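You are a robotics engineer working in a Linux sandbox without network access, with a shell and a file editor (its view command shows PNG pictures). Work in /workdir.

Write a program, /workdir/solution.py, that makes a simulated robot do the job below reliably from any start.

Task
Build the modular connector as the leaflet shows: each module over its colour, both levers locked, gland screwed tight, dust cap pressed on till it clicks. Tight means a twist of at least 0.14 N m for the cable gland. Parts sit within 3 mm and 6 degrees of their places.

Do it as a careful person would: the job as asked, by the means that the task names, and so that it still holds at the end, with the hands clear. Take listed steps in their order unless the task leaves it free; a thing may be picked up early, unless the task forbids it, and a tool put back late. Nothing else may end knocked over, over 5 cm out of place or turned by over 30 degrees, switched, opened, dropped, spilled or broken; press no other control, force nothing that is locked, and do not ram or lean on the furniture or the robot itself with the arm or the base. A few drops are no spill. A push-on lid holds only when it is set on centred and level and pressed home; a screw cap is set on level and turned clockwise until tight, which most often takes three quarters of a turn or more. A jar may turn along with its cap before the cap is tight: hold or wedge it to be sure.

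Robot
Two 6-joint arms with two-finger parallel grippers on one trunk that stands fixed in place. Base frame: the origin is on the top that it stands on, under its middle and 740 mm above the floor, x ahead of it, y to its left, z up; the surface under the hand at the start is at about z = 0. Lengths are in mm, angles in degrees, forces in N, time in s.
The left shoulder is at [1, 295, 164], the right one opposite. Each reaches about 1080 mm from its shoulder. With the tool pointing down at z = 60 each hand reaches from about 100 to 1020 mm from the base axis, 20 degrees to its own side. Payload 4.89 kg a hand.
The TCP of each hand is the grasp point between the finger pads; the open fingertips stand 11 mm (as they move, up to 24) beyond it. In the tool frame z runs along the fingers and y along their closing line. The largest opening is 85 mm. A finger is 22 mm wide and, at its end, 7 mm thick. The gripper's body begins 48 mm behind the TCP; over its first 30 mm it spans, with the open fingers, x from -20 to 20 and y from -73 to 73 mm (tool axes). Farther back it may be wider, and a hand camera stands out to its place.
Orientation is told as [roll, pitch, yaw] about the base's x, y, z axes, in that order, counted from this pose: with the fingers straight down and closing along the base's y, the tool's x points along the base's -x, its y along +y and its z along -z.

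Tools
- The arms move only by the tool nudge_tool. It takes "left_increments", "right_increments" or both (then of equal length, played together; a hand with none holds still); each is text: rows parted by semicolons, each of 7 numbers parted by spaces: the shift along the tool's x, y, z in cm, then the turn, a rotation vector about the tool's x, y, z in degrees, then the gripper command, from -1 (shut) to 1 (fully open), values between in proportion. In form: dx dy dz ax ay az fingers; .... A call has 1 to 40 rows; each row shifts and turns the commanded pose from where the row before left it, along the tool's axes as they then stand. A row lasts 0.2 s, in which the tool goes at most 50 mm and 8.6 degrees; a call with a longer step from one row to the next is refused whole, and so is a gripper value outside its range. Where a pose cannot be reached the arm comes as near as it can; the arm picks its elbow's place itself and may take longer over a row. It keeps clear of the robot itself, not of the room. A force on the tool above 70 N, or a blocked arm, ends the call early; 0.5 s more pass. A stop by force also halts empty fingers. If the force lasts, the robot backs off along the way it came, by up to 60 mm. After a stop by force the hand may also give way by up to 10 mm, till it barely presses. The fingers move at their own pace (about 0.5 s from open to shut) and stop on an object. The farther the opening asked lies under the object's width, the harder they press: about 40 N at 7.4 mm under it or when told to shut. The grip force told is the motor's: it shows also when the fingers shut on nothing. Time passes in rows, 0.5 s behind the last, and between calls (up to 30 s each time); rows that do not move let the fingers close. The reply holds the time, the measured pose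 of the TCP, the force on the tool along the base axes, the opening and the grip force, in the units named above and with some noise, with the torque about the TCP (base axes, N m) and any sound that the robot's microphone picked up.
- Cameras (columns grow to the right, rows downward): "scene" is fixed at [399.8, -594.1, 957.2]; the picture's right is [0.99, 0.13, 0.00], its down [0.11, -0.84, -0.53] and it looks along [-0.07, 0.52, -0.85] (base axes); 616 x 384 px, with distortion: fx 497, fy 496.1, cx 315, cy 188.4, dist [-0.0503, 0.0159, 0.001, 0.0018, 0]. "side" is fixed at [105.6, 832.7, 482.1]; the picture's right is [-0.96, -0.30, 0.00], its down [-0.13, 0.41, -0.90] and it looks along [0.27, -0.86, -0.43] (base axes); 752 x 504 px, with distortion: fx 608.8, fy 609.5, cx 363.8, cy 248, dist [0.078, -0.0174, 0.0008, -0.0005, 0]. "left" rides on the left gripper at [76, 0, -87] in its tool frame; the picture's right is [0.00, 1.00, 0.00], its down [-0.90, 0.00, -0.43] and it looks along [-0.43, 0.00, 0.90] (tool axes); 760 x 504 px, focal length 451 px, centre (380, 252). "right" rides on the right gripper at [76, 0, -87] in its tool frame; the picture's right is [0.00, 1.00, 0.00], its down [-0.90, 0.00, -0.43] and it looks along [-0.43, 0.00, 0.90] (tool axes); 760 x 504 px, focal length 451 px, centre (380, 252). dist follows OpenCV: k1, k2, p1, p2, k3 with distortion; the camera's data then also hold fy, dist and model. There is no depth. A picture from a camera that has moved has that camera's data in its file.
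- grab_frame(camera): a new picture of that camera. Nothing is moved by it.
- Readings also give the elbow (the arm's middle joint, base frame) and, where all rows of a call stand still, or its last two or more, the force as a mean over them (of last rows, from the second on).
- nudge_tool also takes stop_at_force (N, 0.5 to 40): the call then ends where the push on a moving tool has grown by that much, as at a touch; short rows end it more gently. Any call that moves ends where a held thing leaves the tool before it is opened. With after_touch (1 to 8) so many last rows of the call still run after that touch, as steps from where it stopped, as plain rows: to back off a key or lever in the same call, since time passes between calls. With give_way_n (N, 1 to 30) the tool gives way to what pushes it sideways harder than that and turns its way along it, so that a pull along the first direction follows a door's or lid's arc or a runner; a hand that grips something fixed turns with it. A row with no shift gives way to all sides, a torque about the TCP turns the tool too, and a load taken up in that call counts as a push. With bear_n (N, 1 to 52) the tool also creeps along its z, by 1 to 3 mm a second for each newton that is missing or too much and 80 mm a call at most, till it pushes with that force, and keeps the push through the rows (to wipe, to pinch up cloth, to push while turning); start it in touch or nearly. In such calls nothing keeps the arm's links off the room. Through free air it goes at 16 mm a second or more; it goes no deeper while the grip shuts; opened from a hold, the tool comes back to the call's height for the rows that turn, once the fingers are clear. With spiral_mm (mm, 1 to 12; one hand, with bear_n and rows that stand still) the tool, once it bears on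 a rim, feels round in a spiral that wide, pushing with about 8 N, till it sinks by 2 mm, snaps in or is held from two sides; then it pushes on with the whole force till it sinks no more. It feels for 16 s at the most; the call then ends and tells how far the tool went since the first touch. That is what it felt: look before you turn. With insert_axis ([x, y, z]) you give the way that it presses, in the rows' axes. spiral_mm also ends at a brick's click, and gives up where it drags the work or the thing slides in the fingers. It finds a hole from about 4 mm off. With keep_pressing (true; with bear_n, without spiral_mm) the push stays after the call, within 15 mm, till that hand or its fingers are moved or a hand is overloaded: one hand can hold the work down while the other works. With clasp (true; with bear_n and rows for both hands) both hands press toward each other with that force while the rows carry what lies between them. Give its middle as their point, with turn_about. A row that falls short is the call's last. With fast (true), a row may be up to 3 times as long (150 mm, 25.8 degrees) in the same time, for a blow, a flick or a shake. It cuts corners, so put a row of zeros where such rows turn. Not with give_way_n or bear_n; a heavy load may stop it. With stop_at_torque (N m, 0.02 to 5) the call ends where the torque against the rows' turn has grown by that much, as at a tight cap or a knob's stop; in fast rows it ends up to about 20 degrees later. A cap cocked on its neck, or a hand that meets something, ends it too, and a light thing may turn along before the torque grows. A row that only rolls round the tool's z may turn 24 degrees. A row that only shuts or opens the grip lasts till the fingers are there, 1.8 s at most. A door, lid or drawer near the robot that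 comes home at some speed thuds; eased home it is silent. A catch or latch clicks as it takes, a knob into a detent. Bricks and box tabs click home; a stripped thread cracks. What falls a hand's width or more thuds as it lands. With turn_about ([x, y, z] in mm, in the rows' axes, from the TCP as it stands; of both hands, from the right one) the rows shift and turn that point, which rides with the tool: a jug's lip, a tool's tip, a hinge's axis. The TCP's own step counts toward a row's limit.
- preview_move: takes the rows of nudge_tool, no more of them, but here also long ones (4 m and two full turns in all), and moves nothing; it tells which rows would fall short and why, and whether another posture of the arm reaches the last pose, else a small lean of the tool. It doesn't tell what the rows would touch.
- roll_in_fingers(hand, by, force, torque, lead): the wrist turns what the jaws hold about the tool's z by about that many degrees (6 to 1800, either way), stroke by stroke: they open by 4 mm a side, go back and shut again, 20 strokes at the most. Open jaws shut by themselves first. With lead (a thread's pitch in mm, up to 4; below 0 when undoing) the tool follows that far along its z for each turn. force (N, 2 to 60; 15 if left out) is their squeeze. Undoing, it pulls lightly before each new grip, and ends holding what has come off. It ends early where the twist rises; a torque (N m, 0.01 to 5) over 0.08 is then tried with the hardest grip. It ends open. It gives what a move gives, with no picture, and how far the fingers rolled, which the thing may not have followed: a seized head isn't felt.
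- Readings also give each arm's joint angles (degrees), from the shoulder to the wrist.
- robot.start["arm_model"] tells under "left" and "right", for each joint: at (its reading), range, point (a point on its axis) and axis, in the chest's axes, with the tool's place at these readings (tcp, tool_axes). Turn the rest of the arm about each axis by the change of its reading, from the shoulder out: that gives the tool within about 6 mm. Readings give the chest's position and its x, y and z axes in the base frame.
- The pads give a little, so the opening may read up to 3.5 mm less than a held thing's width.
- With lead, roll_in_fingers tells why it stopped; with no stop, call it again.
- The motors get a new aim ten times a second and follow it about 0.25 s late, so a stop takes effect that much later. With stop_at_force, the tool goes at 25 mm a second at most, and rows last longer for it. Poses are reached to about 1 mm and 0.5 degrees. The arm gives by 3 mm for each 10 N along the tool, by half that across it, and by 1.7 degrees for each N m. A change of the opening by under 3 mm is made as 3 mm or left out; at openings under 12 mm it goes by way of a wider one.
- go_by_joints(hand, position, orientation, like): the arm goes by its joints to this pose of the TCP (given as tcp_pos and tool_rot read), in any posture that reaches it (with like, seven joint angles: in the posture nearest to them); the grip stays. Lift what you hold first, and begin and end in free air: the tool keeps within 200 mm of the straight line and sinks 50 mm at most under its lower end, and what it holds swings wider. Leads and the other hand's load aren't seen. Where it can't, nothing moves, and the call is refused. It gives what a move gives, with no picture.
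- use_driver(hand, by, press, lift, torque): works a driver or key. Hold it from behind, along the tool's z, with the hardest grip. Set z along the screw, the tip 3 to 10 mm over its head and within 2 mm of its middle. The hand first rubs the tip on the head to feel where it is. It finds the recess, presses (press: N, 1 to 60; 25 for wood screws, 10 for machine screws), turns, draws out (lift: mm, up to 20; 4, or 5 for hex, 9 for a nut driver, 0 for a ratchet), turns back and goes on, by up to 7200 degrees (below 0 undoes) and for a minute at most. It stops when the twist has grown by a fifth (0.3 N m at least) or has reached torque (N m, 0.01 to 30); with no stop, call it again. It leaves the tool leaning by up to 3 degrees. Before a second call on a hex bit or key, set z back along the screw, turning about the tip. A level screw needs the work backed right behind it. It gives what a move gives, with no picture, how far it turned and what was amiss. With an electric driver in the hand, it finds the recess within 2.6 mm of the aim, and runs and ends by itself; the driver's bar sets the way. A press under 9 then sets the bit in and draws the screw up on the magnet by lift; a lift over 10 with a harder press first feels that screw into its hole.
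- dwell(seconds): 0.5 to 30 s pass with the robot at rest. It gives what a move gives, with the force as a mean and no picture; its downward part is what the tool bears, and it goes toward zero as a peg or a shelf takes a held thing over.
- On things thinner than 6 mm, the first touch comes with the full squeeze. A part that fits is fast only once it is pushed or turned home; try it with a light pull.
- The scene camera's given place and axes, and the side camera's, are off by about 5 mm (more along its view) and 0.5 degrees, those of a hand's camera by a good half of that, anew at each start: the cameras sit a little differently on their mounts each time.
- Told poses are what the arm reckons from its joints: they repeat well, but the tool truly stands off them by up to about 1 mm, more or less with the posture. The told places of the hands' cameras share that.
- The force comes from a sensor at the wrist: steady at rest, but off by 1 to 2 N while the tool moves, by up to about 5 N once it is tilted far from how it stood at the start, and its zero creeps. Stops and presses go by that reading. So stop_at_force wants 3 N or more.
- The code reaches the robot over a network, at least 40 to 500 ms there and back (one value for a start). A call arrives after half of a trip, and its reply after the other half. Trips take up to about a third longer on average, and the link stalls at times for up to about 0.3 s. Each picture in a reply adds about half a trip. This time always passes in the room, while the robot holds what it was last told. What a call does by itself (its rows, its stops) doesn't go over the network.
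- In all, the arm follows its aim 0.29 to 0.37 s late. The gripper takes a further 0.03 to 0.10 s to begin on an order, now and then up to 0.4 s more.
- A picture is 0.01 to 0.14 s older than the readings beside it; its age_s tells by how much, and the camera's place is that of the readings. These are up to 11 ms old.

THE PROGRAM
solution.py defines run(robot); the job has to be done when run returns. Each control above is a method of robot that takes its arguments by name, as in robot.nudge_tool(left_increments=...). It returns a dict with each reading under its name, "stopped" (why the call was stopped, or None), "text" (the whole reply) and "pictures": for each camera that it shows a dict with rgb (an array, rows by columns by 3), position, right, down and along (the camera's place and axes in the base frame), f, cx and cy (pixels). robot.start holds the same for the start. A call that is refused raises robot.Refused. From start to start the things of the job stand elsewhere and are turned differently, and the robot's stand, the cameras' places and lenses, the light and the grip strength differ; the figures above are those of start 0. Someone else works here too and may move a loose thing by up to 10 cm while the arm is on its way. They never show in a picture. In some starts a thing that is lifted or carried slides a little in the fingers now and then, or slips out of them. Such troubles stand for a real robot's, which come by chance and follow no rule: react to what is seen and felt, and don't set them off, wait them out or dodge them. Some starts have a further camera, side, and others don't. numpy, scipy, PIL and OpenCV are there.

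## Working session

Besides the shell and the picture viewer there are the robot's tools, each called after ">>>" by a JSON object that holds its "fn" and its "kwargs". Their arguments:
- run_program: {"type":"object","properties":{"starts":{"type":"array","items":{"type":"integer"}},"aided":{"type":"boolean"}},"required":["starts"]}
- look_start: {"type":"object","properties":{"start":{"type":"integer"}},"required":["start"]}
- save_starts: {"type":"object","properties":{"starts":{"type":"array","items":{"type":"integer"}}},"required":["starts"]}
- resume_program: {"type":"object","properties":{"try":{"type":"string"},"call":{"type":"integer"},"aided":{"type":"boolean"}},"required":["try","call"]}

Start 0 reads:
clock: 0.0
left_tcp_pos: [559.5, 35.6, 327.2]
left_tool_rot: [0.0, 0.0, 0.0]
left_ft_force: [0.0, 0.0, 0.0]
left_wrist_torque: [0.0, 0.0, 0.0]
left_gripper_width: 85.1
left_grip_force: 0.2
left_joint angles: [25.3, 17.0, 0.0, 73.2, 90.1, 90.0, 25.2]
left_elbow: [169.0, 361.1, 571.0]
right_tcp_pos: [528.8, -478.7, 300.2]
right_tool_rot: [0.0, 0.0, -0.1]
right_ft_force: [0.0, 0.0, 0.0]
right_wrist_torque: [0.0, 0.0, 0.0]
right_gripper_width: 85.1
right_grip_force: 0.1
right_joint angles: [-23.6, -4.9, 0.0, 101.5, 96.6, 90.0, -23.5]
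right_elbow: [29.9, -399.1, 588.1]
chest position: [-0.1, 0.1, 163.8]
chest axes: [[1.0, 0.0, 0.0], [0.0, 1.0, 0.0], [0.0, 0.0, 1.0]]
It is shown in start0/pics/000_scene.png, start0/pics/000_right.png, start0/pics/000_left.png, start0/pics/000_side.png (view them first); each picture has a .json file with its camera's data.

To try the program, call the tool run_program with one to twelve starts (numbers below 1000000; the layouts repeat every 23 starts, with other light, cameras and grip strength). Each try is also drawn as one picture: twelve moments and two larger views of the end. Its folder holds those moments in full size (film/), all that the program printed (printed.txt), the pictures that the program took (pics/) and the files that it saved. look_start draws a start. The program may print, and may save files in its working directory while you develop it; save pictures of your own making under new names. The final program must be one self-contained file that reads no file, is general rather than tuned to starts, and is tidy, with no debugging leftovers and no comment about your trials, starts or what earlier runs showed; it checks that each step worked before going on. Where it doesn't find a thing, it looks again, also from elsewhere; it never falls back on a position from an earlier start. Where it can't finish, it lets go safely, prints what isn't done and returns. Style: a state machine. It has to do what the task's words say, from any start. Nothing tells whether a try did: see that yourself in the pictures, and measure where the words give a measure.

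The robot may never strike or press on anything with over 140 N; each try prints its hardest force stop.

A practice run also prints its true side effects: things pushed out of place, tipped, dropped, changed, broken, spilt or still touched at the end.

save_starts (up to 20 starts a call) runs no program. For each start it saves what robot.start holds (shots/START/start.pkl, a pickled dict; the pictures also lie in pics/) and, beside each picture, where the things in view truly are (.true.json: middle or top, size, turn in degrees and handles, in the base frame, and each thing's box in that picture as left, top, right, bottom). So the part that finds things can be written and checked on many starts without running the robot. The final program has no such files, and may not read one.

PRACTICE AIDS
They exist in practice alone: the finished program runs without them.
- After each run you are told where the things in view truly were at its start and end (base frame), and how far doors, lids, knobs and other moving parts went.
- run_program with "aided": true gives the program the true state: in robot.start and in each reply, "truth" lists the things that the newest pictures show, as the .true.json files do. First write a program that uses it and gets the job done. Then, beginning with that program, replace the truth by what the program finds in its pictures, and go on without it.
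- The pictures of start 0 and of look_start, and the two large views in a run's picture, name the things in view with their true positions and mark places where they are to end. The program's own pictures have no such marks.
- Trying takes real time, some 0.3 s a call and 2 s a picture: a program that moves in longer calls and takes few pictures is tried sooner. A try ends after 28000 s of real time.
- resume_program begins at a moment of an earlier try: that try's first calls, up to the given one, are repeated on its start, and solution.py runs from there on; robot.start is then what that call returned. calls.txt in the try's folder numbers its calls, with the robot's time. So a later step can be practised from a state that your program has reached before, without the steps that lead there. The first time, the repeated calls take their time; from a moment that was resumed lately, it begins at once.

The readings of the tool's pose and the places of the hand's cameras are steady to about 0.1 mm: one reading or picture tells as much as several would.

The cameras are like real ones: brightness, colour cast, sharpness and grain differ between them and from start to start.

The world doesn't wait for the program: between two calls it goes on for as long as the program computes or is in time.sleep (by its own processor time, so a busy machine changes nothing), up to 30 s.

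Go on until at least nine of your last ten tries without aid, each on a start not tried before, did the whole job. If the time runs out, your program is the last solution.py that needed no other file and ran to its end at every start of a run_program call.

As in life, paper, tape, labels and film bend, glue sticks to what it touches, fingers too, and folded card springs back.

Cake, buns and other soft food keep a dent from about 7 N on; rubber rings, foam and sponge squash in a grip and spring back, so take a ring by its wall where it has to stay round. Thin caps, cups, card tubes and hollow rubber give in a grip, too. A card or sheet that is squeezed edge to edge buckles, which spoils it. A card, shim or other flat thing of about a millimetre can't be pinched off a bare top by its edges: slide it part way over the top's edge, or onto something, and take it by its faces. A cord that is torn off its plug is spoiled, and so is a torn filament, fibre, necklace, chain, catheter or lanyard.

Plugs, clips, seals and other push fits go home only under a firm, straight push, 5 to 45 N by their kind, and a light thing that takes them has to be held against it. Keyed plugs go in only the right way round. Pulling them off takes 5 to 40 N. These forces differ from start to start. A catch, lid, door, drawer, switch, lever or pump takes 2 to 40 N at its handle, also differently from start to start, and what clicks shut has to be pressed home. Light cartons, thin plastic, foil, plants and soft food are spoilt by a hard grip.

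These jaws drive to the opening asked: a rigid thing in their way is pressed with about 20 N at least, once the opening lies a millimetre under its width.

```bash
cd /workdir && ls -laR . | head -50 && cat start0/pics/*.json
```

```text
.:
total 16
drwxr-xr-x  4 agent agent 4096 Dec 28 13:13 .
drwxr-xr-x 22 root  root  4096 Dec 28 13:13 ..
drwxr-xr-x  2 agent agent 4096 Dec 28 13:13 pics
drwxr-xr-x  3 agent agent 4096 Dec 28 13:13 start0

./pics:
total 8
drwxr-xr-x 2 agent agent 4096 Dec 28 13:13 .
drwxr-xr-x 4 agent agent 4096 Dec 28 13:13 ..

./start0:
total 12
drwxr-xr-x 3 agent agent 4096 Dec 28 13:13 .
drwxr-xr-x 4 agent agent 4096 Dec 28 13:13 ..
drwxr-xr-x 2 agent agent 4096 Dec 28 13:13 pics

./start0/pics:
total 1832
drwxr-xr-x 2 agent agent   4096 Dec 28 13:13 .
drwxr-xr-x 3 agent agent   4096 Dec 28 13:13 ..
-rw-r--r-- 1 agent agent    191 Jan  1  1970 000_left.json
-rw-r--r-- 1 agent agent 624781 Jan  1  1970 000_left.png
-rw-r--r-- 1 agent agent    194 Jan  1  1970 000_right.json
-rw-r--r-- 1 agent agent 398971 Jan  1  1970 000_right.png
-rw-r--r-- 1 agent agent    272 Jan  1  1970 000_scene.json
-rw-r--r-- 1 agent agent 342256 Jan  1  1970 000_scene.png
-rw-r--r-- 1 agent agent    273 Jan  1  1970 000_side.json
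-rw-r--r-- 1 agent agent 477950 Jan  1  1970 000_side.png
{"position": [483.6, 37.1, 413.6], "right": [0.0014, 1.0, -0.0006], "down": [0.9024, -0.001, 0.4309], "along": [0.4309, -0.001, -0.9024], "f": 450.9, "cx": 380.0, "cy": 252.0, "age_s": 0.033}{"position": [453.3, -478.0, 387.1], "right": [0.0022, 1.0, -0.0002], "down": [0.9024, -0.002, 0.4309], "along": [0.4309, -0.0012, -0.9024], "f": 450.9, "cx": 380.0, "cy": 252.0, "age_s": 0.049}{"position": [399.8, -594.1, 957.2], "right": [0.9911, 0.1333, 0.0], "down": [0.1131, -0.8409, -0.5293], "along": [-0.0705, 0.5246, -0.8484], "f": 497.0, "cx": 315.0, "cy": 188.4, "fy": 496.1, "dist": [-0.0503, 0.0159, 0.001, 0.0018, 0], "model": "radial", "age_s": 0.096}{"position": [105.6, 832.7, 482.1], "right": [-0.9553, -0.2958, 0.0], "down": [-0.1268, 0.4096, -0.9034], "along": [0.2672, -0.863, -0.4287], "f": 608.8, "cx": 363.8, "cy": 248.0, "fy": 609.5, "dist": [0.078, -0.0174, 0.0008, -0.0005, 0], "model": "radial", "age_s": 0.056}
```

View /workdir/start0/pics/000_scene.png

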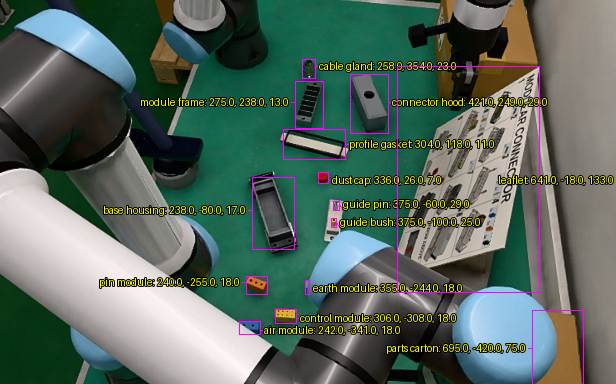

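View /workdir/start0/pics/000_right.png

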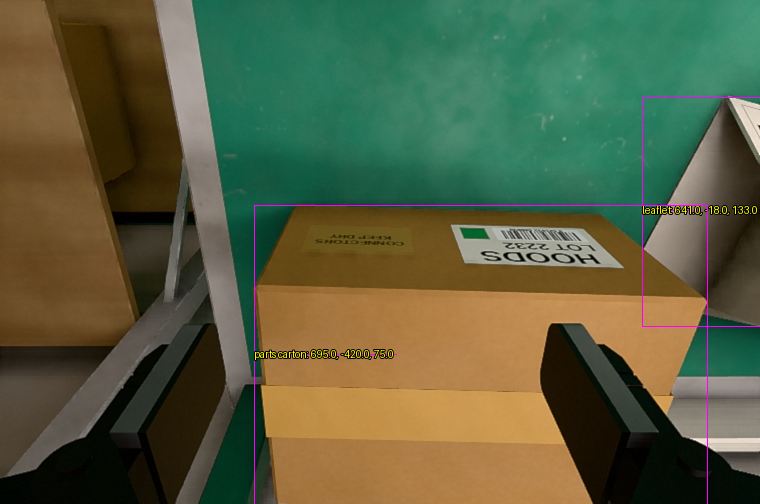

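View /workdir/start0/pics/000_left.png

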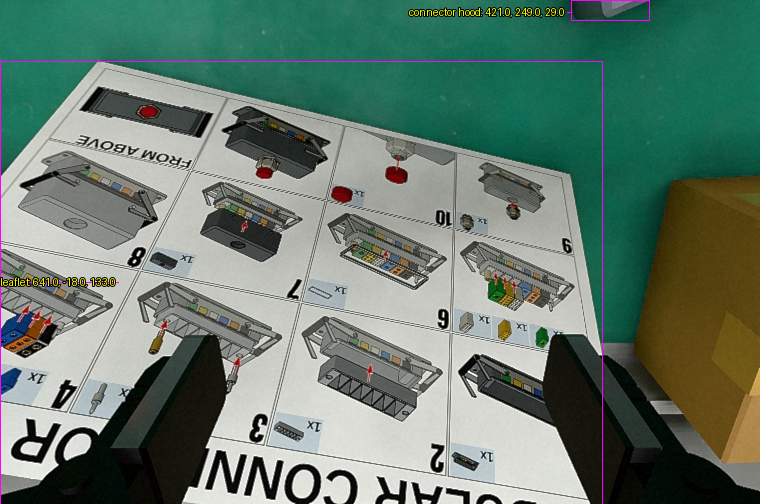

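View /workdir/start0/pics/000_side.png

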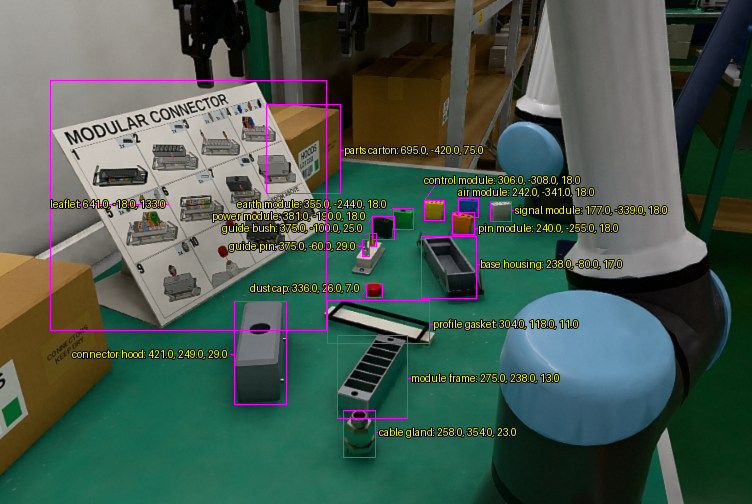

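>>> {"fn": "save_starts", "kwargs": {"starts": [0,1,2,3,4,5,6,7,8,9,10,11,12,13,14,15,16,17,18,19]}}

```text
shots/0: start.pkl, pics/000_scene.true.json, pics/000_right.true.json, pics/000_left.true.json, pics/000_side.true.json
shots/1: start.pkl, pics/000_scene.true.json, pics/000_right.true.json, pics/000_left.true.json, pics/000_side.true.json
shots/2: start.pkl, pics/000_scene.true.json, pics/000_right.true.json, pics/000_left.true.json, pics/000_side.true.json
shots/3: start.pkl, pics/000_scene.true.json, pics/000_right.true.json, pics/000_left.true.json, pics/000_side.true.json
shots/4: start.pkl, pics/000_scene.true.json, pics/000_right.true.json, pics/000_left.true.json, pics/000_side.true.json
shots/5: start.pkl, pics/000_scene.true.json, pics/000_right.true.json, pics/000_left.true.json, pics/000_side.true.json
shots/6: start.pkl, pics/000_scene.true.json, pics/000_right.true.json, pics/000_left.true.json, pics/000_side.true.json
shots/7: start.pkl, pics/000_scene.true.json, pics/000_right.true.json, pics/000_left.true.json, pics/000_side.true.json
shots/8: start.pkl, pics/000_scene.true.json, pics/000_right.true.json, pics/000_left.true.json, pics/000_side.true.json
shots/9: start.pkl, pics/000_scene.true.json, pics/000_right.true.json, pics/000_left.true.json, pics/000_side.true.json
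shots/10: start.pkl, pics/000_scene.true.json, pics/000_right.true.json, pics/000_left.true.json, pics/000_side.true.json
shots/11: start.pkl, pics/000_scene.true.json, pics/000_right.true.json, pics/000_left.true.json, pics/000_side.true.json
shots/12: start.pkl, pics/000_scene.true.json, pics/000_right.true.json, pics/000_left.true.json, pics/000_side.true.json
shots/13: start.pkl, pics/000_scene.true.json, pics/000_right.true.json, pics/000_left.true.json, pics/000_side.true.json
shots/14: start.pkl, pics/000_scene.true.json, pics/000_right.true.json, pics/000_left.true.json, pics/000_side.true.json
shots/15: start.pkl, pics/000_scene.true.json, pics/000_right.true.json, pics/000_left.true.json, pics/000_side.true.json
shots/16: start.pkl, pics/000_scene.true.json, pics/000_right.true.json, pics/000_left.true.json, pics/000_side.true.json
shots/17: start.pkl, pics/000_scene.true.json, pics/000_right.true.json, pics/000_left.true.json, pics/000_side.true.json
shots/18: start.pkl, pics/000_scene.true.json, pics/000_right.true.json, pics/000_left.true.json, pics/000_side.true.json
shots/19: start.pkl, pics/000_scene.true.json, pics/000_right.true.json, pics/000_left.true.json, pics/000_side.true.json
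```

```bash
cd /workdir && nproc && free -g && python3 -c "import cv2, numpy, scipy, PIL; print(cv2.__version__, numpy.__version__, scipy.__version__, PIL.__version__)"; python3 --version; pip list 2>/dev/null | head -50
```

```text
2
               total        used        free      shared  buff/cache   available
Mem:               3           0           3           0           0           3
Swap:              0           0           0
4.12.0 2.3.5 1.16.1 12.3.0
Python 3.13.15
```

>>> {"fn": "save_starts", "kwargs": {"starts": [20,21,22]}}

```text
shots/20: start.pkl, pics/000_scene.true.json, pics/000_right.true.json, pics/000_left.true.json, pics/000_side.true.json
shots/21: start.pkl, pics/000_scene.true.json, pics/000_right.true.json, pics/000_left.true.json, pics/000_side.true.json
shots/22: start.pkl, pics/000_scene.true.json, pics/000_right.true.json, pics/000_left.true.json, pics/000_side.true.json
```

```bash
cd /workdir && ls -R shots/0 shots/1 && cat shots/0/pics/000_scene.true.json && echo && cat shots/0/pics/000_side.true.json && python3 -c "
import pickle
d=pickle.load(open('shots/0/start.pkl','rb'))
for k,v in d.items():
    if k=='pictures':
        for c,p in v.items(): print(c,{a:(b if a!='rgb' else b.shape) for a,b in p.items()})
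    else: print(k,':',v)
"
```

```text
shots/0:
pics
start.pkl

shots/0/pics:
000_left.json
000_left.png
000_left.true.json
000_right.json
000_right.png
000_right.true.json
000_scene.json
000_scene.png
000_scene.true.json
000_side.json
000_side.png
000_side.true.json

shots/1:
pics
start.pkl

shots/1/pics:
000_left.json
000_left.png
000_left.true.json
000_right.json
000_right.png
000_right.true.json
000_scene.json
000_scene.png
000_scene.true.json
000_side.json
000_side.png
000_side.true.json
{"time_s": 0.0, "things": [{"name": "base housing", "centre": [238.0, -80.0, 17.0], "size": [168.0, 50.0, 34.0], "yaw": -64.0, "tilt": 0, "foot_top_z": [0.0, 34.0], "box": [252, 177, 294, 249]}, {"name": "module frame", "centre": [275.0, 238.0, 13.0], "size": [132.0, 41.0, 26.0], "yaw": -96.0, "tilt": 0, "foot_top_z": [0.0, 26.0], "box": [295, 81, 323, 128]}, {"name": "guide pin", "centre": [375.0, -60.0, 29.0], "size": [11.0, 11.0, 45.0], "yaw": -90.0, "tilt": 0, "foot_top_z": [6.0, 51.0], "box": [333, 201, 339, 210]}, {"name": "guide bush", "centre": [375.0, -100.0, 25.0], "size": [11.0, 11.0, 37.0], "yaw": -90.0, "tilt": 0, "foot_top_z": [6.0, 43.0], "box": [331, 218, 336, 227]}, {"name": "power module", "centre": [381.0, -190.0, 18.0], "size": [16.0, 38.0, 35.0], "yaw": -110.0, "tilt": 0, "foot_top_z": [0.0, 35.0]}, {"name": "pin module", "centre": [240.0, -255.0, 18.0], "size": [16.0, 38.0, 35.0], "yaw": -104.0, "tilt": 0, "foot_top_z": [0.0, 35.0], "box": [246, 276, 267, 294]}, {"name": "air module", "centre": [242.0, -341.0, 18.0], "size": [16.0, 38.0, 35.0], "yaw": -83.0, "tilt": 0, "foot_top_z": [0.0, 35.0], "box": [239, 321, 260, 334]}, {"name": "signal module", "centre": [177.0, -339.0, 18.0], "size": [16.0, 38.0, 35.0], "yaw": -58.0, "tilt": 0, "foot_top_z": [0.0, 35.0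]}, {"name": "control module", "centre": [306.0, -308.0, 18.0], "size": [16.0, 38.0, 35.0], "yaw": -86.0, "tilt": 0, "foot_top_z": [0.0, 35.0], "box": [275, 309, 296, 323]}, {"name": "earth module", "centre": [355.0, -244.0, 18.0], "size": [16.0, 38.0, 35.0], "yaw": -89.0, "tilt": 0, "foot_top_z": [0.0, 35.0], "box": [305, 280, 309, 294]}, {"name": "profile gasket", "centre": [304.0, 118.0, 11.0], "size": [141.0, 50.0, 6.0], "yaw": -10.0, "tilt": 0, "foot_top_z": [8.0, 14.0], "box": [283, 129, 345, 159]}, {"name": "connector hood", "centre": [421.0, 249.0, 29.0], "size": [141.0, 58.0, 58.0], "yaw": -68.0, "tilt": 0, "foot_top_z": [0.0, 58.0], "box": [350, 74, 388, 133]}, {"name": "cable gland", "centre": [258.0, 354.0, 23.0], "size": [30.0, 35.0, 46.0], "yaw": -65.0, "tilt": 0, "foot_top_z": [0.0, 47.0], "box": [302, 59, 315, 78]}, {"name": "dust cap", "centre": [336.0, 26.0, 7.0], "size": [24.0, 24.0, 14.0], "yaw": -87.0, "tilt": 0, "foot_top_z": [0.0, 15.0], "box": [318, 172, 328, 183]}, {"name": "leaflet", "centre": [641.0, -18.0, 133.0], "size": [420.0, 193.0, 265.0], "yaw": -103.0, "tilt": 0, "foot_top_z": [0.0, 265.0], "box": [397, 66, 539, 292]}, {"name": "parts carton", "centre": [695.0, -420.0, 75.0], "size": [280.0, 200.0, 150.0], "yaw": -92.0, "tilt": 0, "foot_top_z": [0.0, 150.0], "box": [532, 310, 583, 388]}]}
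{"time_s": 0.0, "things": [{"name": "base housing", "centre": [238.0, -80.0, 17.0], "size": [168.0, 50.0, 34.0], "yaw": -64.0, "tilt": 0, "foot_top_z": [0.0, 34.0], "box": [421, 236, 476, 298]}, {"name": "module frame", "centre": [275.0, 238.0, 13.0], "size": [132.0, 41.0, 26.0], "yaw": -96.0, "tilt": 0, "foot_top_z": [0.0, 26.0], "box": [337, 335, 407, 418]}, {"name": "guide pin", "centre": [375.0, -60.0, 29.0], "size": [11.0, 11.0, 45.0], "yaw": -90.0, "tilt": 0, "foot_top_z": [6.0, 51.0], "box": [362, 239, 369, 256]}, {"name": "guide bush", "centre": [375.0, -100.0, 25.0], "size": [11.0, 11.0, 37.0], "yaw": -90.0, "tilt": 0, "foot_top_z": [6.0, 43.0], "box": [369, 233, 376, 246]}, {"name": "power module", "centre": [381.0, -190.0, 18.0], "size": [16.0, 38.0, 35.0], "yaw": -110.0, "tilt": 0, "foot_top_z": [0.0, 35.0], "box": [372, 216, 394, 239]}, {"name": "pin module", "centre": [240.0, -255.0, 18.0], "size": [16.0, 38.0, 35.0], "yaw": -104.0, "tilt": 0, "foot_top_z": [0.0, 35.0], "box": [452, 212, 474, 234]}, {"name": "air module", "centre": [242.0, -341.0, 18.0], "size": [16.0, 38.0, 35.0], "yaw": -83.0, "tilt": 0, "foot_top_z": [0.0, 35.0], "box": [458, 198, 478, 217]}, {"name": "signal module", "centre": [177.0, -339.0, 18.0], "size": [16.0, 38.0, 35.0], "yaw": -58.0, "tilt": 0, "foot_top_z": [0.0, 35.0], "box": [490, 201, 511, 221]}, {"name": "control module", "centre": [306.0, -308.0, 18.0], "size": [16.0, 38.0, 35.0], "yaw": -86.0, "tilt": 0, "foot_top_z": [0.0, 35.0], "box": [424, 200, 444, 220]}, {"name": "earth module", "centre": [355.0, -244.0, 18.0], "size": [16.0, 38.0, 35.0], "yaw": -89.0, "tilt": 0, "foot_top_z": [0.0, 35.0], "box": [393, 208, 413, 229]}, {"name": "profile gasket", "centre": [304.0, 118.0, 11.0], "size": [141.0, 50.0, 6.0], "yaw": -10.0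, "tilt": 0, "foot_top_z": [8.0, 14.0], "box": [327, 300, 429, 343]}, {"name": "connector hood", "centre": [421.0, 249.0, 29.0], "size": [141.0, 58.0, 58.0], "yaw": -68.0, "tilt": 0, "foot_top_z": [0.0, 58.0], "box": [234, 301, 286, 404]}, {"name": "cable gland", "centre": [258.0, 354.0, 23.0], "size": [30.0, 35.0, 46.0], "yaw": -65.0, "tilt": 0, "foot_top_z": [0.0, 47.0], "box": [343, 410, 375, 457]}, {"name": "dust cap", "centre": [336.0, 26.0, 7.0], "size": [24.0, 24.0, 14.0], "yaw": -87.0, "tilt": 0, "foot_top_z": [0.0, 15.0], "box": [366, 283, 382, 297]}, {"name": "leaflet", "centre": [641.0, -18.0, 133.0], "size": [420.0, 193.0, 265.0], "yaw": -103.0, "tilt": 0, "foot_top_z": [0.0, 265.0], "box": [50, 80, 326, 330]}, {"name": "parts carton", "centre": [695.0, -420.0, 75.0], "size": [280.0, 200.0, 150.0], "yaw": -92.0, "tilt": 0, "foot_top_z": [0.0, 150.0], "box": [266, 104, 340, 193]}]}stopped : None
text : clock: 0.0
left_tcp_pos: [559.5, 35.6, 327.2]
left_tool_rot: [0.0, 0.0, 0.0]
left_ft_force: [0.0, 0.0, 0.0]
left_wrist_torque: [0.0, 0.0, 0.0]
left_gripper_width: 85.1
left_grip_force: 0.2
left_joint angles: [25.3, 17.0, 0.0, 73.2, 90.1, 90.0, 25.2]
left_elbow: [169.0, 361.1, 571.0]
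right_tcp_pos: [528.8, -478.7, 300.2]
right_tool_rot: [0.0, 0.0, -0.1]
right_ft_force: [0.0, 0.0, 0.0]
right_wrist_torque: [0.0, 0.0, 0.0]
right_gripper_width: 85.1
right_grip_force: 0.1
right_joint angles: [-23.6, -4.9, 0.0, 101.5, 96.6, 90.0, -23.5]
right_elbow: [29.9, -399.1, 588.1]
chest position: [-0.1, 0.1, 163.8]
chest axes: [[1.0, 0.0, 0.0], [0.0, 1.0, 0.0], [0.0, 0.0, 1.0]]
clock : 0.0
left_tcp_pos : [559.5, 35.6, 327.2]
left_tool_rot : [0.0, 0.0, 0.0]
left_ft_force : [0.0, 0.0, 0.0]
left_wrist_torque : [0.0, 0.0, 0.0]
left_gripper_width : 85.1
left_grip_force : 0.2
left_joint angles : [25.3, 17.0, 0.0, 73.2, 90.1, 90.0, 25.2]
left_elbow : [169.0, 361.1, 571.0]
right_tcp_pos : [528.8, -478.7, 300.2]
right_tool_rot : [0.0, 0.0, -0.1]
right_ft_force : [0.0, 0.0, 0.0]
right_wrist_torque : [0.0, 0.0, 0.0]
right_gripper_width : 85.1
right_grip_force : 0.1
right_joint angles : [-23.6, -4.9, 0.0, 101.5, 96.6, 90.0, -23.5]
right_elbow : [29.9, -399.1, 588.1]
chest position : [-0.1, 0.1, 163.8]
chest axes : [[1.0, 0.0, 0.0], [0.0, 1.0, 0.0], [0.0, 0.0, 1.0]]
scene {'position': array([ 399.8, -594.1,  957.2]), 'right': array([0.9911, 0.1333, 0.    ]), 'down': array([ 0.1131, -0.8409, -0.5293]), 'along': array([-0.0705,  0.5246, -0.8484]), 'f': 497.0, 'cx': 315.0, 'cy': 188.4, 'fy': 496.1, 'dist': array([-0.0503,  0.0159,  0.001 ,  0.0018,  0.    ]), 'model': 'radial', 'age_s': 0.096, 'rgb': (384, 616, 3)}
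right {'position': array([ 453.3, -478. ,  387.1]), 'right': array([ 2.2e-03,  1.0e+00, -2.0e-04]), 'down': array([ 0.9024, -0.002 ,  0.4309]), 'along': array([ 0.4309, -0.0012, -0.9024]), 'f': 450.9, 'cx': 380.0, 'cy': 252.0, 'age_s': 0.049, 'rgb': (504, 760, 3)}
left {'position': array([483.6,  37.1, 413.6]), 'right': array([ 1.4e-03,  1.0e+00, -6.0e-04]), 'down': array([ 0.9024, -0.001 ,  0.4309]), 'along': array([ 0.4309, -0.001 , -0.9024]), 'f': 450.9, 'cx': 380.0, 'cy': 252.0, 'age_s': 0.033, 'rgb': (504, 760, 3)}
side {'position': array([105.6, 832.7, 482.1]), 'right': array([-0.9553, -0.2958,  0.    ]), 'down': array([-0.1268,  0.4096, -0.9034]), 'along': array([ 0.2672, -0.863 , -0.4287]), 'f': 608.8, 'cx': 363.8, 'cy': 248.0, 'fy': 609.5, 'dist': array([ 0.078 , -0.0174,  0.0008, -0.0005,  0.    ]), 'model': 'radial', 'age_s': 0.056, 'rgb': (504, 752, 3)}
arm_model : {'left': {'at': [25.27, 16.95, 0.0, 73.22, 90.14, 89.95, 25.23], 'range': [[-170.0, 170.0], [-95.0, 112.0], [0.0, 0.0], [2.0, 164.0], [-66.0, 273.0], [-170.0, 170.0], [-175.0, 175.0]], 'point': [[60.0, 420.0, 0.0], [1.1, 295.2, 0.0], [1.1, 295.2, 0.0], [169.1, 360.8, 406.6], [523.5, 193.4, 405.4], [469.3, 78.6, 405.4], [559.7, 35.8, 305.4]], 'axis': [[0.0, 0.0, -1.0], [0.4269, 0.9043, 0.0], [0.0, 0.0, 0.0], [0.4269, 0.9043, 0.0], [-0.4269, -0.9043, 0.0], [0.9043, -0.4269, -0.0005], [0.0008, 0.0006, 1.0]], 'slides': [False, False, False, False, False, False, False], 'tcp': [559.6, 35.7, 163.3], 'tool_axes': [[-1.0, 0.0008, 0.0008], [0.0008, 1.0, -0.0006], [-0.0008, -0.0006, -1.0]]}, 'right': {'at': [-23.61, -4.87, 0.0, 101.51, 96.59, 90.01, -23.54], 'range': [[-170.0, 170.0], [-95.0, 112.0], [0.0, 0.0], [2.0, 164.0], [-66.0, 273.0], [-170.0, 170.0], [-175.0, 175.0]], 'point': [[60.0, -420.0, 0.0], [115.3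, -293.6, 0.0], [115.3, -293.6, 0.0], [29.7, -399.1, 423.5], [386.5, -555.1, 378.2], [437.4, -438.7, 378.2], [528.9, -478.8, 278.1]], 'axis': [[0.0, 0.0, 1.0], [0.4005, 0.9163, 0.0], [0.0, 0.0, 0.0], [0.4005, 0.9163, 0.0], [-0.4005, -0.9163, 0.0], [-0.9163, 0.4005, 0.0008], [-0.0008, 0.0001, -1.0]], 'slides': [False, False, False, False, False, False, False], 'tcp': [528.8, -478.7, 136.1], 'tool_axes': [[-1.0, 0.0013, 0.0008], [0.0013, 1.0, 0.0001], [-0.0008, 0.0001, -1.0]]}}
```

```bash
cd /workdir && mkdir -p tmp && cat > tmp/tab.py <<'E'
import json,glob,pickle
import numpy as np
for s in range(23):
    T={}
    for f in glob.glob(f'shots/{s}/pics/*.true.json'):
        for t in json.load(open(f))['things']: T[t['name']]=t
    d=pickle.load(open(f'shots/{s}/start.pkl','rb'))
    print('==',s,list(d['pictures']),d['left_tcp_pos'],d['left_tool_rot'],d['right_tcp_pos'],d['right_tool_rot'], d['pictures']['scene']['position'], d['pictures']['scene']['rgb'].shape,d['pictures']['left']['rgb'].shape,d['pictures']['left']['f'])
    print('   '+'; '.join(f"{n} {t['centre']} {t['yaw']:.0f}".replace('.0','') for n,t in T.items()))
E
python3 tmp/tab.py
```

```text
== 0 ['scene', 'right', 'left', 'side'] [559.5, 35.6, 327.2] [0.0, 0.0, 0.0] [528.8, -478.7, 300.2] [0.0, 0.0, -0.1] [ 399.8 -594.1  957.2] (384, 616, 3) (504, 760, 3) 450.9
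   base housing [238, -80, 17] -64; module frame [275, 238, 13] -96; guide pin [375, -60, 29] -90; guide bush [375, -100, 25] -90; power module [381, -190, 18] -110; pin module [240, -255, 18] -104; air module [242, -341, 18] -83; signal module [177, -339, 18] -58; control module [306, -308, 18] -86; earth module [355, -244, 18] -89; profile gasket [304, 118, 11] -10; connector hood [421, 249, 29] -68; cable gland [258, 354, 23] -65; dust cap [336, 26, 7] -87; leaflet [641, -18, 133] -103; parts carton [695, -420, 75] -92
== 1 ['scene', 'right', 'left', 'side'] [559.2, 43.0, 325.6] [0.0, 0.0, 0.0] [510.2, -438.6, 293.1] [0.0, 0.1, 0.0] [520.5 645.6 797.3] (384, 616, 3) (504, 760, 3) 450.9
   base housing [254, -72, 17] -76; module frame [228, 260, 13] -105; guide pin [375, -60, 29] -90; guide bush [375, -100, 25] -90; power module [408, -172, 18] -62; pin module [164, -135, 18] -107; air module [370, -346, 18] -98; signal module [237, -258, 18] -100; control module [401, -250, 18] -81; earth module [273, -195, 18] -61; profile gasket [333, 107, 11] 0; connector hood [391, 249, 29] -104; cable gland [227, 380, 23] -121; dust cap [428, -47, 7] -63; leaflet [633, 17, 133] -76; parts carton [695, -420, 75] -92
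== 2 ['scene', 'right', 'left', 'side'] [474.3, 19.8, 298.5] [0.0, 0.0, 0.0] [540.6, -419.1, 323.0] [0.0, 0.0, 0.0] [ 24.8 714.2 745. ] (384, 616, 3) (504, 760, 3) 450.9
   base housing [241, -99, 17] -68; module frame [233, 246, 13] -82; guide pin [375, -60, 29] -90; guide bush [375, -100, 25] -90; power module [452, -154, 18] -81; pin module [335, -198, 18] -106; air module [377, -341, 18] -101; signal module [290, -310, 18] -84; control module [459, -217, 18] -93; earth module [280, -249, 18] -92; profile gasket [201, 80, 11] -12; connector hood [411, 287, 29] -73; cable gland [208, 376, 23] -92; dust cap [331, 52, 7] -100; leaflet [631, 10, 133] -98; parts carton [695, -420, 75] -92
== 3 ['scene', 'right', 'left', 'side'] [550.9, 105.6, 283.3] [0.0, -0.2, -0.2] [572.3, -371.4, 341.6] [-0.2, -0.1, 0.0] [301.6 732.2 777.9] (384, 616, 3) (504, 760, 3) 450.9
   base housing [231, -64, 17] -82; module frame [159, 246, 13] -107; guide pin [375, -60, 29] -90; guide bush [375, -100, 25] -90; power module [411, -186, 18] -128; pin module [312, -154, 18] -102; air module [399, -320, 18] -117; signal module [270, -296, 18] -96; control module [391, -263, 18] -64; earth module [279, -235, 18] -118; profile gasket [410, 99, 11] 9; connector hood [397, 291, 29] -70; cable gland [309, 307, 23] -95; dust cap [453, -46, 7] -53; leaflet [636, 7, 133] -86; parts carton [695, -420, 75] -92
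== 4 ['scene', 'right', 'left', 'side'] [548.8, 113.8, 321.7] [0.1, 0.0, 0.0] [623.1, -478.4, 313.3] [0.0, 0.0, 0.0] [ 260.1 1067.3  985.3] (384, 616, 3) (504, 760, 3) 450.9
   base housing [248, -97, 17] -115; module frame [170, 220, 13] -91; guide pin [375, -60, 29] -90; guide bush [375, -100, 25] -90; power module [433, -137, 18] -60; pin module [377, -158, 18] -90; air module [380, -219, 18] -77; signal module [316, -302, 18] -105; control module [437, -183, 18] -86; earth module [235, -295, 18] -116; profile gasket [233, 44, 11] 7; connector hood [399, 284, 29] -64; cable gland [299, 396, 23] -56; dust cap [350, 42, 7] -107; parts carton [695, -420, 75] -92; leaflet [650, -29, 133] -106
== 5 ['scene', 'right', 'left', 'side'] [557.3, 64.9, 336.7] [0.0, 0.0, 0.0] [620.1, -431.5, 259.7] [0.0, 0.0, 0.0] [ 516.9 -624.9  914.6] (384, 616, 3) (504, 760, 3) 450.9
   base housing [253, -83, 17] -66; module frame [182, 280, 13] -115; guide pin [375, -60, 29] -90; guide bush [375, -100, 25] -90; power module [484, -109, 18] -120; pin module [381, -182, 18] -109; air module [374, -332, 18] -77; signal module [245, -346, 18] -72; control module [416, -265, 18] -124; earth module [274, -196, 18] -81; profile gasket [318, 114, 11] 32; connector hood [440, 280, 29] -71; cable gland [357, 415, 23] -114; dust cap [349, 8, 7] -88; parts carton [695, -420, 75] -92; leaflet [643, -50, 133] -89
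== 6 ['scene', 'right', 'left', 'side'] [640.2, 96.4, 246.4] [0.0, 0.0, 0.0] [578.8, -503.5, 337.3] [0.0, 0.0, 0.0] [ 656.3 -543.9  979.6] (384, 616, 3) (504, 760, 3) 450.9
   base housing [235, -98, 17] -81; module frame [247, 265, 13] -88; guide pin [375, -60, 29] -90; guide bush [375, -100, 25] -90; power module [317, -167, 18] -115; pin module [317, -221, 18] -96; air module [358, -357, 18] -121; signal module [339, -299, 18] -60; control module [446, -243, 18] -68; earth module [393, -163, 18] -90; profile gasket [165, 55, 11] 22; connector hood [440, 273, 29] -124; cable gland [260, 405, 23] -103; dust cap [294, 68, 7] -129; leaflet [664, -23, 133] -94; parts carton [695, -420, 75] -92
== 7 ['scene', 'right', 'left', 'side'] [580.0, 146.8, 242.3] [0.0, 0.1, 0.0] [502.8, -318.3, 346.5] [0.1, 0.0, -0.1] [  51.4 -483.8  912.4] (384, 616, 3) (504, 760, 3) 450.9
   base housing [257, -60, 17] -95; module frame [165, 157, 13] -83; guide pin [375, -60, 29] -90; guide bush [375, -100, 25] -90; power module [418, -179, 18] -130; pin module [290, -218, 18] -116; air module [236, -337, 18] -122; signal module [185, -208, 18] -58; control module [479, -168, 18] -68; earth module [384, -243, 18] -84; profile gasket [365, 104, 11] 11; connector hood [451, 250, 29] -78; cable gland [240, 374, 23] -66; dust cap [436, -97, 7] -108; leaflet [618, -25, 133] -90; gasket rest [365, 104, 4] 11
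== 8 ['scene', 'right', 'left', 'side'] [558.4, 57.6, 321.0] [0.0, 0.0, 0.0] [598.9, -496.9, 263.1] [0.0, 0.0, 0.0] [103.8 765.1 759.8] (384, 616, 3) (504, 760, 3) 450.9
   base housing [230, -82, 17] -70; module frame [156, 158, 13] -82; guide pin [375, -60, 29] -90; guide bush [375, -100, 25] -90; power module [435, -74, 18] -113; pin module [338, -182, 18] -88; air module [427, -273, 18] -62; signal module [194, -201, 18] -103; control module [363, -217, 18] -96; earth module [274, -222, 18] -75; profile gasket [342, 144, 11] -19; connector hood [386, 291, 29] -97; cable gland [227, 406, 23] -92; dust cap [324, -23, 7] -76; parts carton [695, -420, 75] -92; leaflet [647, 34, 133] -84
== 9 ['scene', 'right', 'left', 'side'] [551.3, 104.5, 295.0] [0.0, 0.0, 0.0] [498.6, -378.7, 269.8] [-0.2, 0.0, 0.0] [516.8 658.8 723.2] (384, 616, 3) (504, 760, 3) 450.9
   base housing [277, -90, 17] -80; module frame [170, 260, 13] -84; guide pin [375, -60, 29] -90; guide bush [375, -100, 25] -90; power module [463, -113, 18] -115; pin module [176, -115, 18] -61; air module [276, -215, 18] -105; signal module [177, -202, 18] -97; control module [468, -190, 18] -73; earth module [183, -255, 18] -100; profile gasket [314, 96, 11] 13; connector hood [425, 269, 29] -69; cable gland [287, 337, 23] -59; dust cap [440, -16, 7] -114; leaflet [655, -25, 133] -85; parts carton [695, -420, 75] -92
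== 10 ['scene', 'right', 'left', 'side'] [551.8, 103.1, 289.0] [0.0, 0.0, 0.0] [498.1, -380.0, 251.9] [-0.2, -0.1, 0.0] [ 278.3 1000.   928.3] (384, 616, 3) (504, 760, 3) 450.9
   base housing [273, -26, 17] -68; module frame [264, 258, 13] -73; guide pin [375, -60, 29] -90; guide bush [375, -100, 25] -90; power module [383, -150, 18] -73; pin module [178, -136, 18] -119; air module [467, -294, 18] -77; signal module [402, -301, 18] -100; control module [243, -205, 18] -99; earth module [321, -303, 18] -121; profile gasket [218, 115, 11] 1; connector hood [370, 248, 29] -105; cable gland [327, 371, 23] -118; dust cap [432, -58, 7] -108; leaflet [633, -22, 133] -89; parts carton [695, -420, 75] -92
== 11 ['scene', 'right', 'left', 'side'] [556.5, 69.7, 341.2] [0.0, 0.0, 0.0] [488.3, -345.2, 283.4] [0.0, 0.0, 0.0] [ 86.5 706.4 638.7] (384, 616, 3) (504, 760, 3) 450.9
   base housing [289, -88, 17] -77; module frame [334, 244, 13] -107; guide pin [375, -60, 29] -90; guide bush [375, -100, 25] -90; power module [491, -104, 18] -104; pin module [339, -207, 18] -105; air module [432, -223, 18] -73; signal module [198, -218, 18] -56; control module [386, -270, 18] -124; earth module [260, -235, 18] -73; profile gasket [323, 91, 11] 7; connector hood [437, 280, 29] -100; cable gland [212, 332, 23] -59; dust cap [440, -43, 7] -92; leaflet [665, -9, 133] -85; parts carton [695, -420, 75] -92
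== 12 ['scene', 'right', 'left', 'side'] [642.9, 165.2, 254.1] [0.0, 0.0, 0.0] [464.6, -315.5, 347.8] [0.0, -0.1, 0.0] [ 111.9 -668.1  704.7] (384, 616, 3) (504, 760, 3) 450.9
   base housing [263, -78, 17] -88; module frame [278, 228, 13] -84; guide pin [375, -60, 29] -90; guide bush [375, -100, 25] -90; power module [356, -201, 18] -81; pin module [170, -195, 18] -105; air module [424, -188, 18] -82; signal module [360, -330, 18] -74; control module [432, -129, 18] -78; earth module [281, -303, 18] -104; profile gasket [263, 104, 11] 6; connector hood [438, 264, 29] -73; cable gland [229, 415, 23] -86; dust cap [387, 2, 7] -94; leaflet [649, 54, 133] -90; parts carton [695, 450, 75] -87
== 13 ['scene', 'right', 'left', 'side'] [548.3, 117.6, 327.4] [-0.1, 0.0, 0.0] [555.0, -320.3, 270.9] [0.0, -0.1, 0.0] [250.8 696.2 741.6] (384, 616, 3) (504, 760, 3) 450.9
   base housing [288, -58, 17] -73; module frame [244, 239, 13] -102; guide pin [375, -60, 29] -90; guide bush [375, -100, 25] -90; power module [364, -209, 18] -60; pin module [174, -179, 18] -109; air module [453, -216, 18] -127; signal module [367, -322, 18] -84; control module [285, -211, 18] -129; earth module [337, -275, 18] -101; profile gasket [314, 110, 11] 0; connector hood [400, 264, 29] -81; cable gland [248, 359, 23] -79; dust cap [417, 14, 7] -103; parts carton [695, -420, 75] -92; leaflet [639, 34, 133] -104
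== 14 ['scene', 'right', 'left', 'side'] [621.4, 172.8, 241.8] [0.0, 0.0, 0.0] [565.0, -407.9, 265.4] [-0.1, 0.1, 0.0] [287.7 795.5 675.7] (384, 616, 3) (504, 760, 3) 450.9
   base housing [247, -42, 17] -108; module frame [219, 299, 13] -84; guide pin [375, -60, 29] -90; guide bush [375, -100, 25] -90; power module [391, -217, 18] -109; pin module [278, -181, 18] -70; air module [470, -216, 18] -54; signal module [226, -297, 18] -117; control module [245, -244, 18] -54; earth module [301, -292, 18] -124; profile gasket [238, 133, 11] 21; connector hood [430, 269, 29] -91; cable gland [378, 388, 23] -115; dust cap [327, 10, 7] -105; leaflet [664, 18, 133] -99; parts carton [695, -420, 75] -92
== 15 ['scene', 'right', 'left', 'side'] [650.0, 290.0, 271.8] [0.0, 0.0, 0.0] [626.7, -343.0, 350.2] [0.0, 0.0, 0.0] [  5.2 815.2 676.6] (384, 616, 3) (504, 760, 3) 450.9
   base housing [281, -22, 17] -90; module frame [316, 265, 13] -111; guide pin [375, -60, 29] -90; guide bush [375, -100, 25] -90; power module [467, -118, 18] -116; pin module [328, -163, 18] -79; air module [478, -193, 18] -74; signal module [345, -316, 18] -53; control module [349, -223, 18] -101; earth module [244, -165, 18] -113; profile gasket [224, 136, 11] 15; connector hood [450, 262, 29] -98; cable gland [323, 419, 23] -81; dust cap [372, 77, 7] -81; parts carton [695, -420, 75] -92
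== 16 ['scene', 'right', 'left', 'side'] [551.5, 101.4, 317.1] [0.0, 0.0, 0.0] [561.5, -400.7, 339.8] [-0.1, 0.0, 0.0] [383.1 710.1 822.9] (384, 616, 3) (504, 760, 3) 450.9
   base housing [259, -25, 17] -79; module frame [173, 153, 13] -99; guide pin [375, -60, 29] -90; guide bush [375, -100, 25] -90; power module [386, -170, 18] -79; pin module [242, -194, 18] -75; air module [322, -222, 18] -102; signal module [219, -317, 18] -113; control module [441, -255, 18] -102; earth module [181, -237, 18] -76; profile gasket [306, 163, 11] -1; connector hood [451, 252, 29] -80; cable gland [176, 362, 23] -77; dust cap [337, 53, 7] -58; leaflet [619, 70, 133] -88; parts carton [695, -420, 75] -92
== 17 ['scene', 'right', 'left', 'side'] [550.0, 111.9, 263.5] [0.0, 0.1, -0.1] [493.4, -338.1, 264.4] [0.0, 0.0, 0.0] [  84.1 -712.1  619.9] (384, 616, 3) (504, 760, 3) 450.9
   base housing [248, -60, 17] -120; module frame [177, 290, 13] -76; guide pin [375, -60, 29] -90; guide bush [375, -100, 25] -90; power module [361, -184, 18] -94; pin module [255, -193, 18] -101; air module [424, -306, 18] -60; signal module [365, -304, 18] -104; control module [438, -231, 18] -123; earth module [368, -260, 18] -90; profile gasket [208, 146, 11] 32; connector hood [425, 263, 29] -74; cable gland [380, 406, 23] -75; dust cap [370, 25, 7] -78; leaflet [636, 47, 133] -74; parts carton [695, -420, 75] -92
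== 18 ['scene', 'right', 'left', 'side'] [551.7, 100.9, 259.7] [0.0, 0.1, 0.0] [589.3, -373.1, 278.0] [-0.2, -0.1, 0.0] [ 128.8 1073.   962.5] (384, 616, 3) (504, 760, 3) 450.9
   base housing [245, -83, 17] -72; module frame [283, 269, 13] -81; guide pin [375, -60, 29] -90; guide bush [375, -100, 25] -90; power module [436, -143, 18] -84; pin module [379, -188, 18] -110; air module [484, -209, 18] -89; signal module [229, -353, 18] -76; control module [419, -286, 18] -83; earth module [190, -244, 18] -112; profile gasket [233, 107, 11] 20; connector hood [382, 239, 29] -77; cable gland [394, 402, 23] -90; dust cap [427, -72, 7] -78; parts carton [695, -420, 75] -92; leaflet [654, -20, 133] -101
== 19 ['scene', 'right', 'left', 'side'] [472.7, 39.5, 302.8] [0.0, -0.1, -0.2] [517.3, -366.2, 344.1] [0.0, 0.0, 0.0] [ 268.3  983.1 1015.2] (384, 616, 3) (504, 760, 3) 450.9
   base housing [239, -61, 17] -60; module frame [230, 244, 13] -82; guide pin [375, -60, 29] -90; guide bush [375, -100, 25] -90; power module [455, -131, 18] -67; pin module [329, -181, 18] -69; air module [434, -271, 18] -125; signal module [242, -197, 18] -73; control module [450, -205, 18] -115; earth module [271, -299, 18] -109; profile gasket [249, 87, 11] -10; connector hood [394, 244, 29] -62; cable gland [216, 378, 23] -73; dust cap [383, 70, 7] -61; leaflet [650, -2, 133] -85; parts carton [695, -420, 75] -92
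== 20 ['scene', 'right', 'left', 'side'] [543.2, 138.5, 347.4] [-0.2, 0.0, 0.0] [596.7, -349.0, 324.4] [0.0, 0.0, 0.0] [ 194.7 -732.4  714.5] (384, 616, 3) (504, 760, 3) 450.9
   base housing [290, -68, 17] -74; module frame [203, 265, 13] -62; guide pin [375, -60, 29] -90; guide bush [375, -100, 25] -90; power module [428, -130, 18] -116; pin module [290, -187, 18] -104; air module [478, -201, 18] -94; signal module [316, -309, 18] -78; control module [357, -220, 18] -61; earth module [353, -271, 18] -94; profile gasket [264, 85, 11] 20; connector hood [414, 256, 29] -106; cable gland [410, 372, 23] -118; dust cap [390, 55, 7] -93; parts carton [695, -420, 75] -92; leaflet [658, -22, 133] -84
== 21 ['scene', 'right', 'left', 'side'] [642.5, 78.4, 254.2] [0.0, 0.0, 0.0] [634.3, -441.3, 267.0] [-0.1, -0.1, 0.1] [333.4 726.  758. ] (384, 616, 3) (504, 760, 3) 450.9
   base housing [282, -77, 17] -77; module frame [247, 300, 13] -94; guide pin [375, -60, 29] -90; guide bush [375, -100, 25] -90; power module [462, -92, 18] -90; pin module [184, -133, 18] -62; air module [436, -294, 18] -70; signal module [437, -181, 18] -99; control module [338, -311, 18] -54; earth module [363, -181, 18] -118; profile gasket [392, 114, 11] 36; connector hood [420, 272, 29] -76; cable gland [309, 263, 23] -95; dust cap [281, 116, 7] -60; leaflet [653, -8, 133] -90; parts carton [695, -420, 75] -92
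== 22 ['scene', 'right', 'left', 'side'] [552.0, 95.9, 335.8] [-0.1, 0.1, -0.1] [615.2, -318.5, 335.8] [0.0, 0.0, 0.0] [461.2 682.4 804.4] (384, 616, 3) (504, 760, 3) 450.9
   base housing [256, -25, 17] -87; module frame [191, 231, 13] -125; guide pin [375, -60, 29] -90; guide bush [375, -100, 25] -90; power module [321, -145, 18] -64; pin module [305, -208, 18] -59; air module [369, -350, 18] -126; signal module [220, -329, 18] -69; control module [390, -281, 18] -102; earth module [220, -187, 18] -129; profile gasket [383, 132, 11] 2; connector hood [391, 267, 29] -82; cable gland [358, 376, 23] -92; dust cap [318, 35, 7] -55; leaflet [655, -6, 133] -111; parts carton [695, -420, 75] -92
```

```bash
cd /workdir && cat > tmp/mont.py <<'E'
import cv2,sys,numpy as np
def mont(files,out,cols,w,h):
    ims=[]
    for f in files:
        im=cv2.imread(f)
        if im is None: im=np.zeros((h,w,3),np.uint8)
        im=cv2.resize(im,(w,h),interpolation=cv2.INTER_AREA)
        cv2.putText(im,f[-28:],(3,14),0,0.45,(0,255,255),1)
        ims.append(im)
    while len(ims)%cols: ims.append(np.zeros((h,w,3),np.uint8))
    cv2.imwrite(out,np.vstack([np.hstack(ims[i:i+cols]) for i in range(0,len(ims),cols)]))
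if __name__=='__main__':
    mont(sys.argv[5:],sys.argv[1],int(sys.argv[2]),int(sys.argv[3]),int(sys.argv[4]))
E
python3 tmp/mont.py tmp/m1.png 3 616 384 $(for i in 1 2 3 4 5 6 7 8 9; do echo shots/$i/pics/000_scene.png; done)
```

```text
(no output)
```

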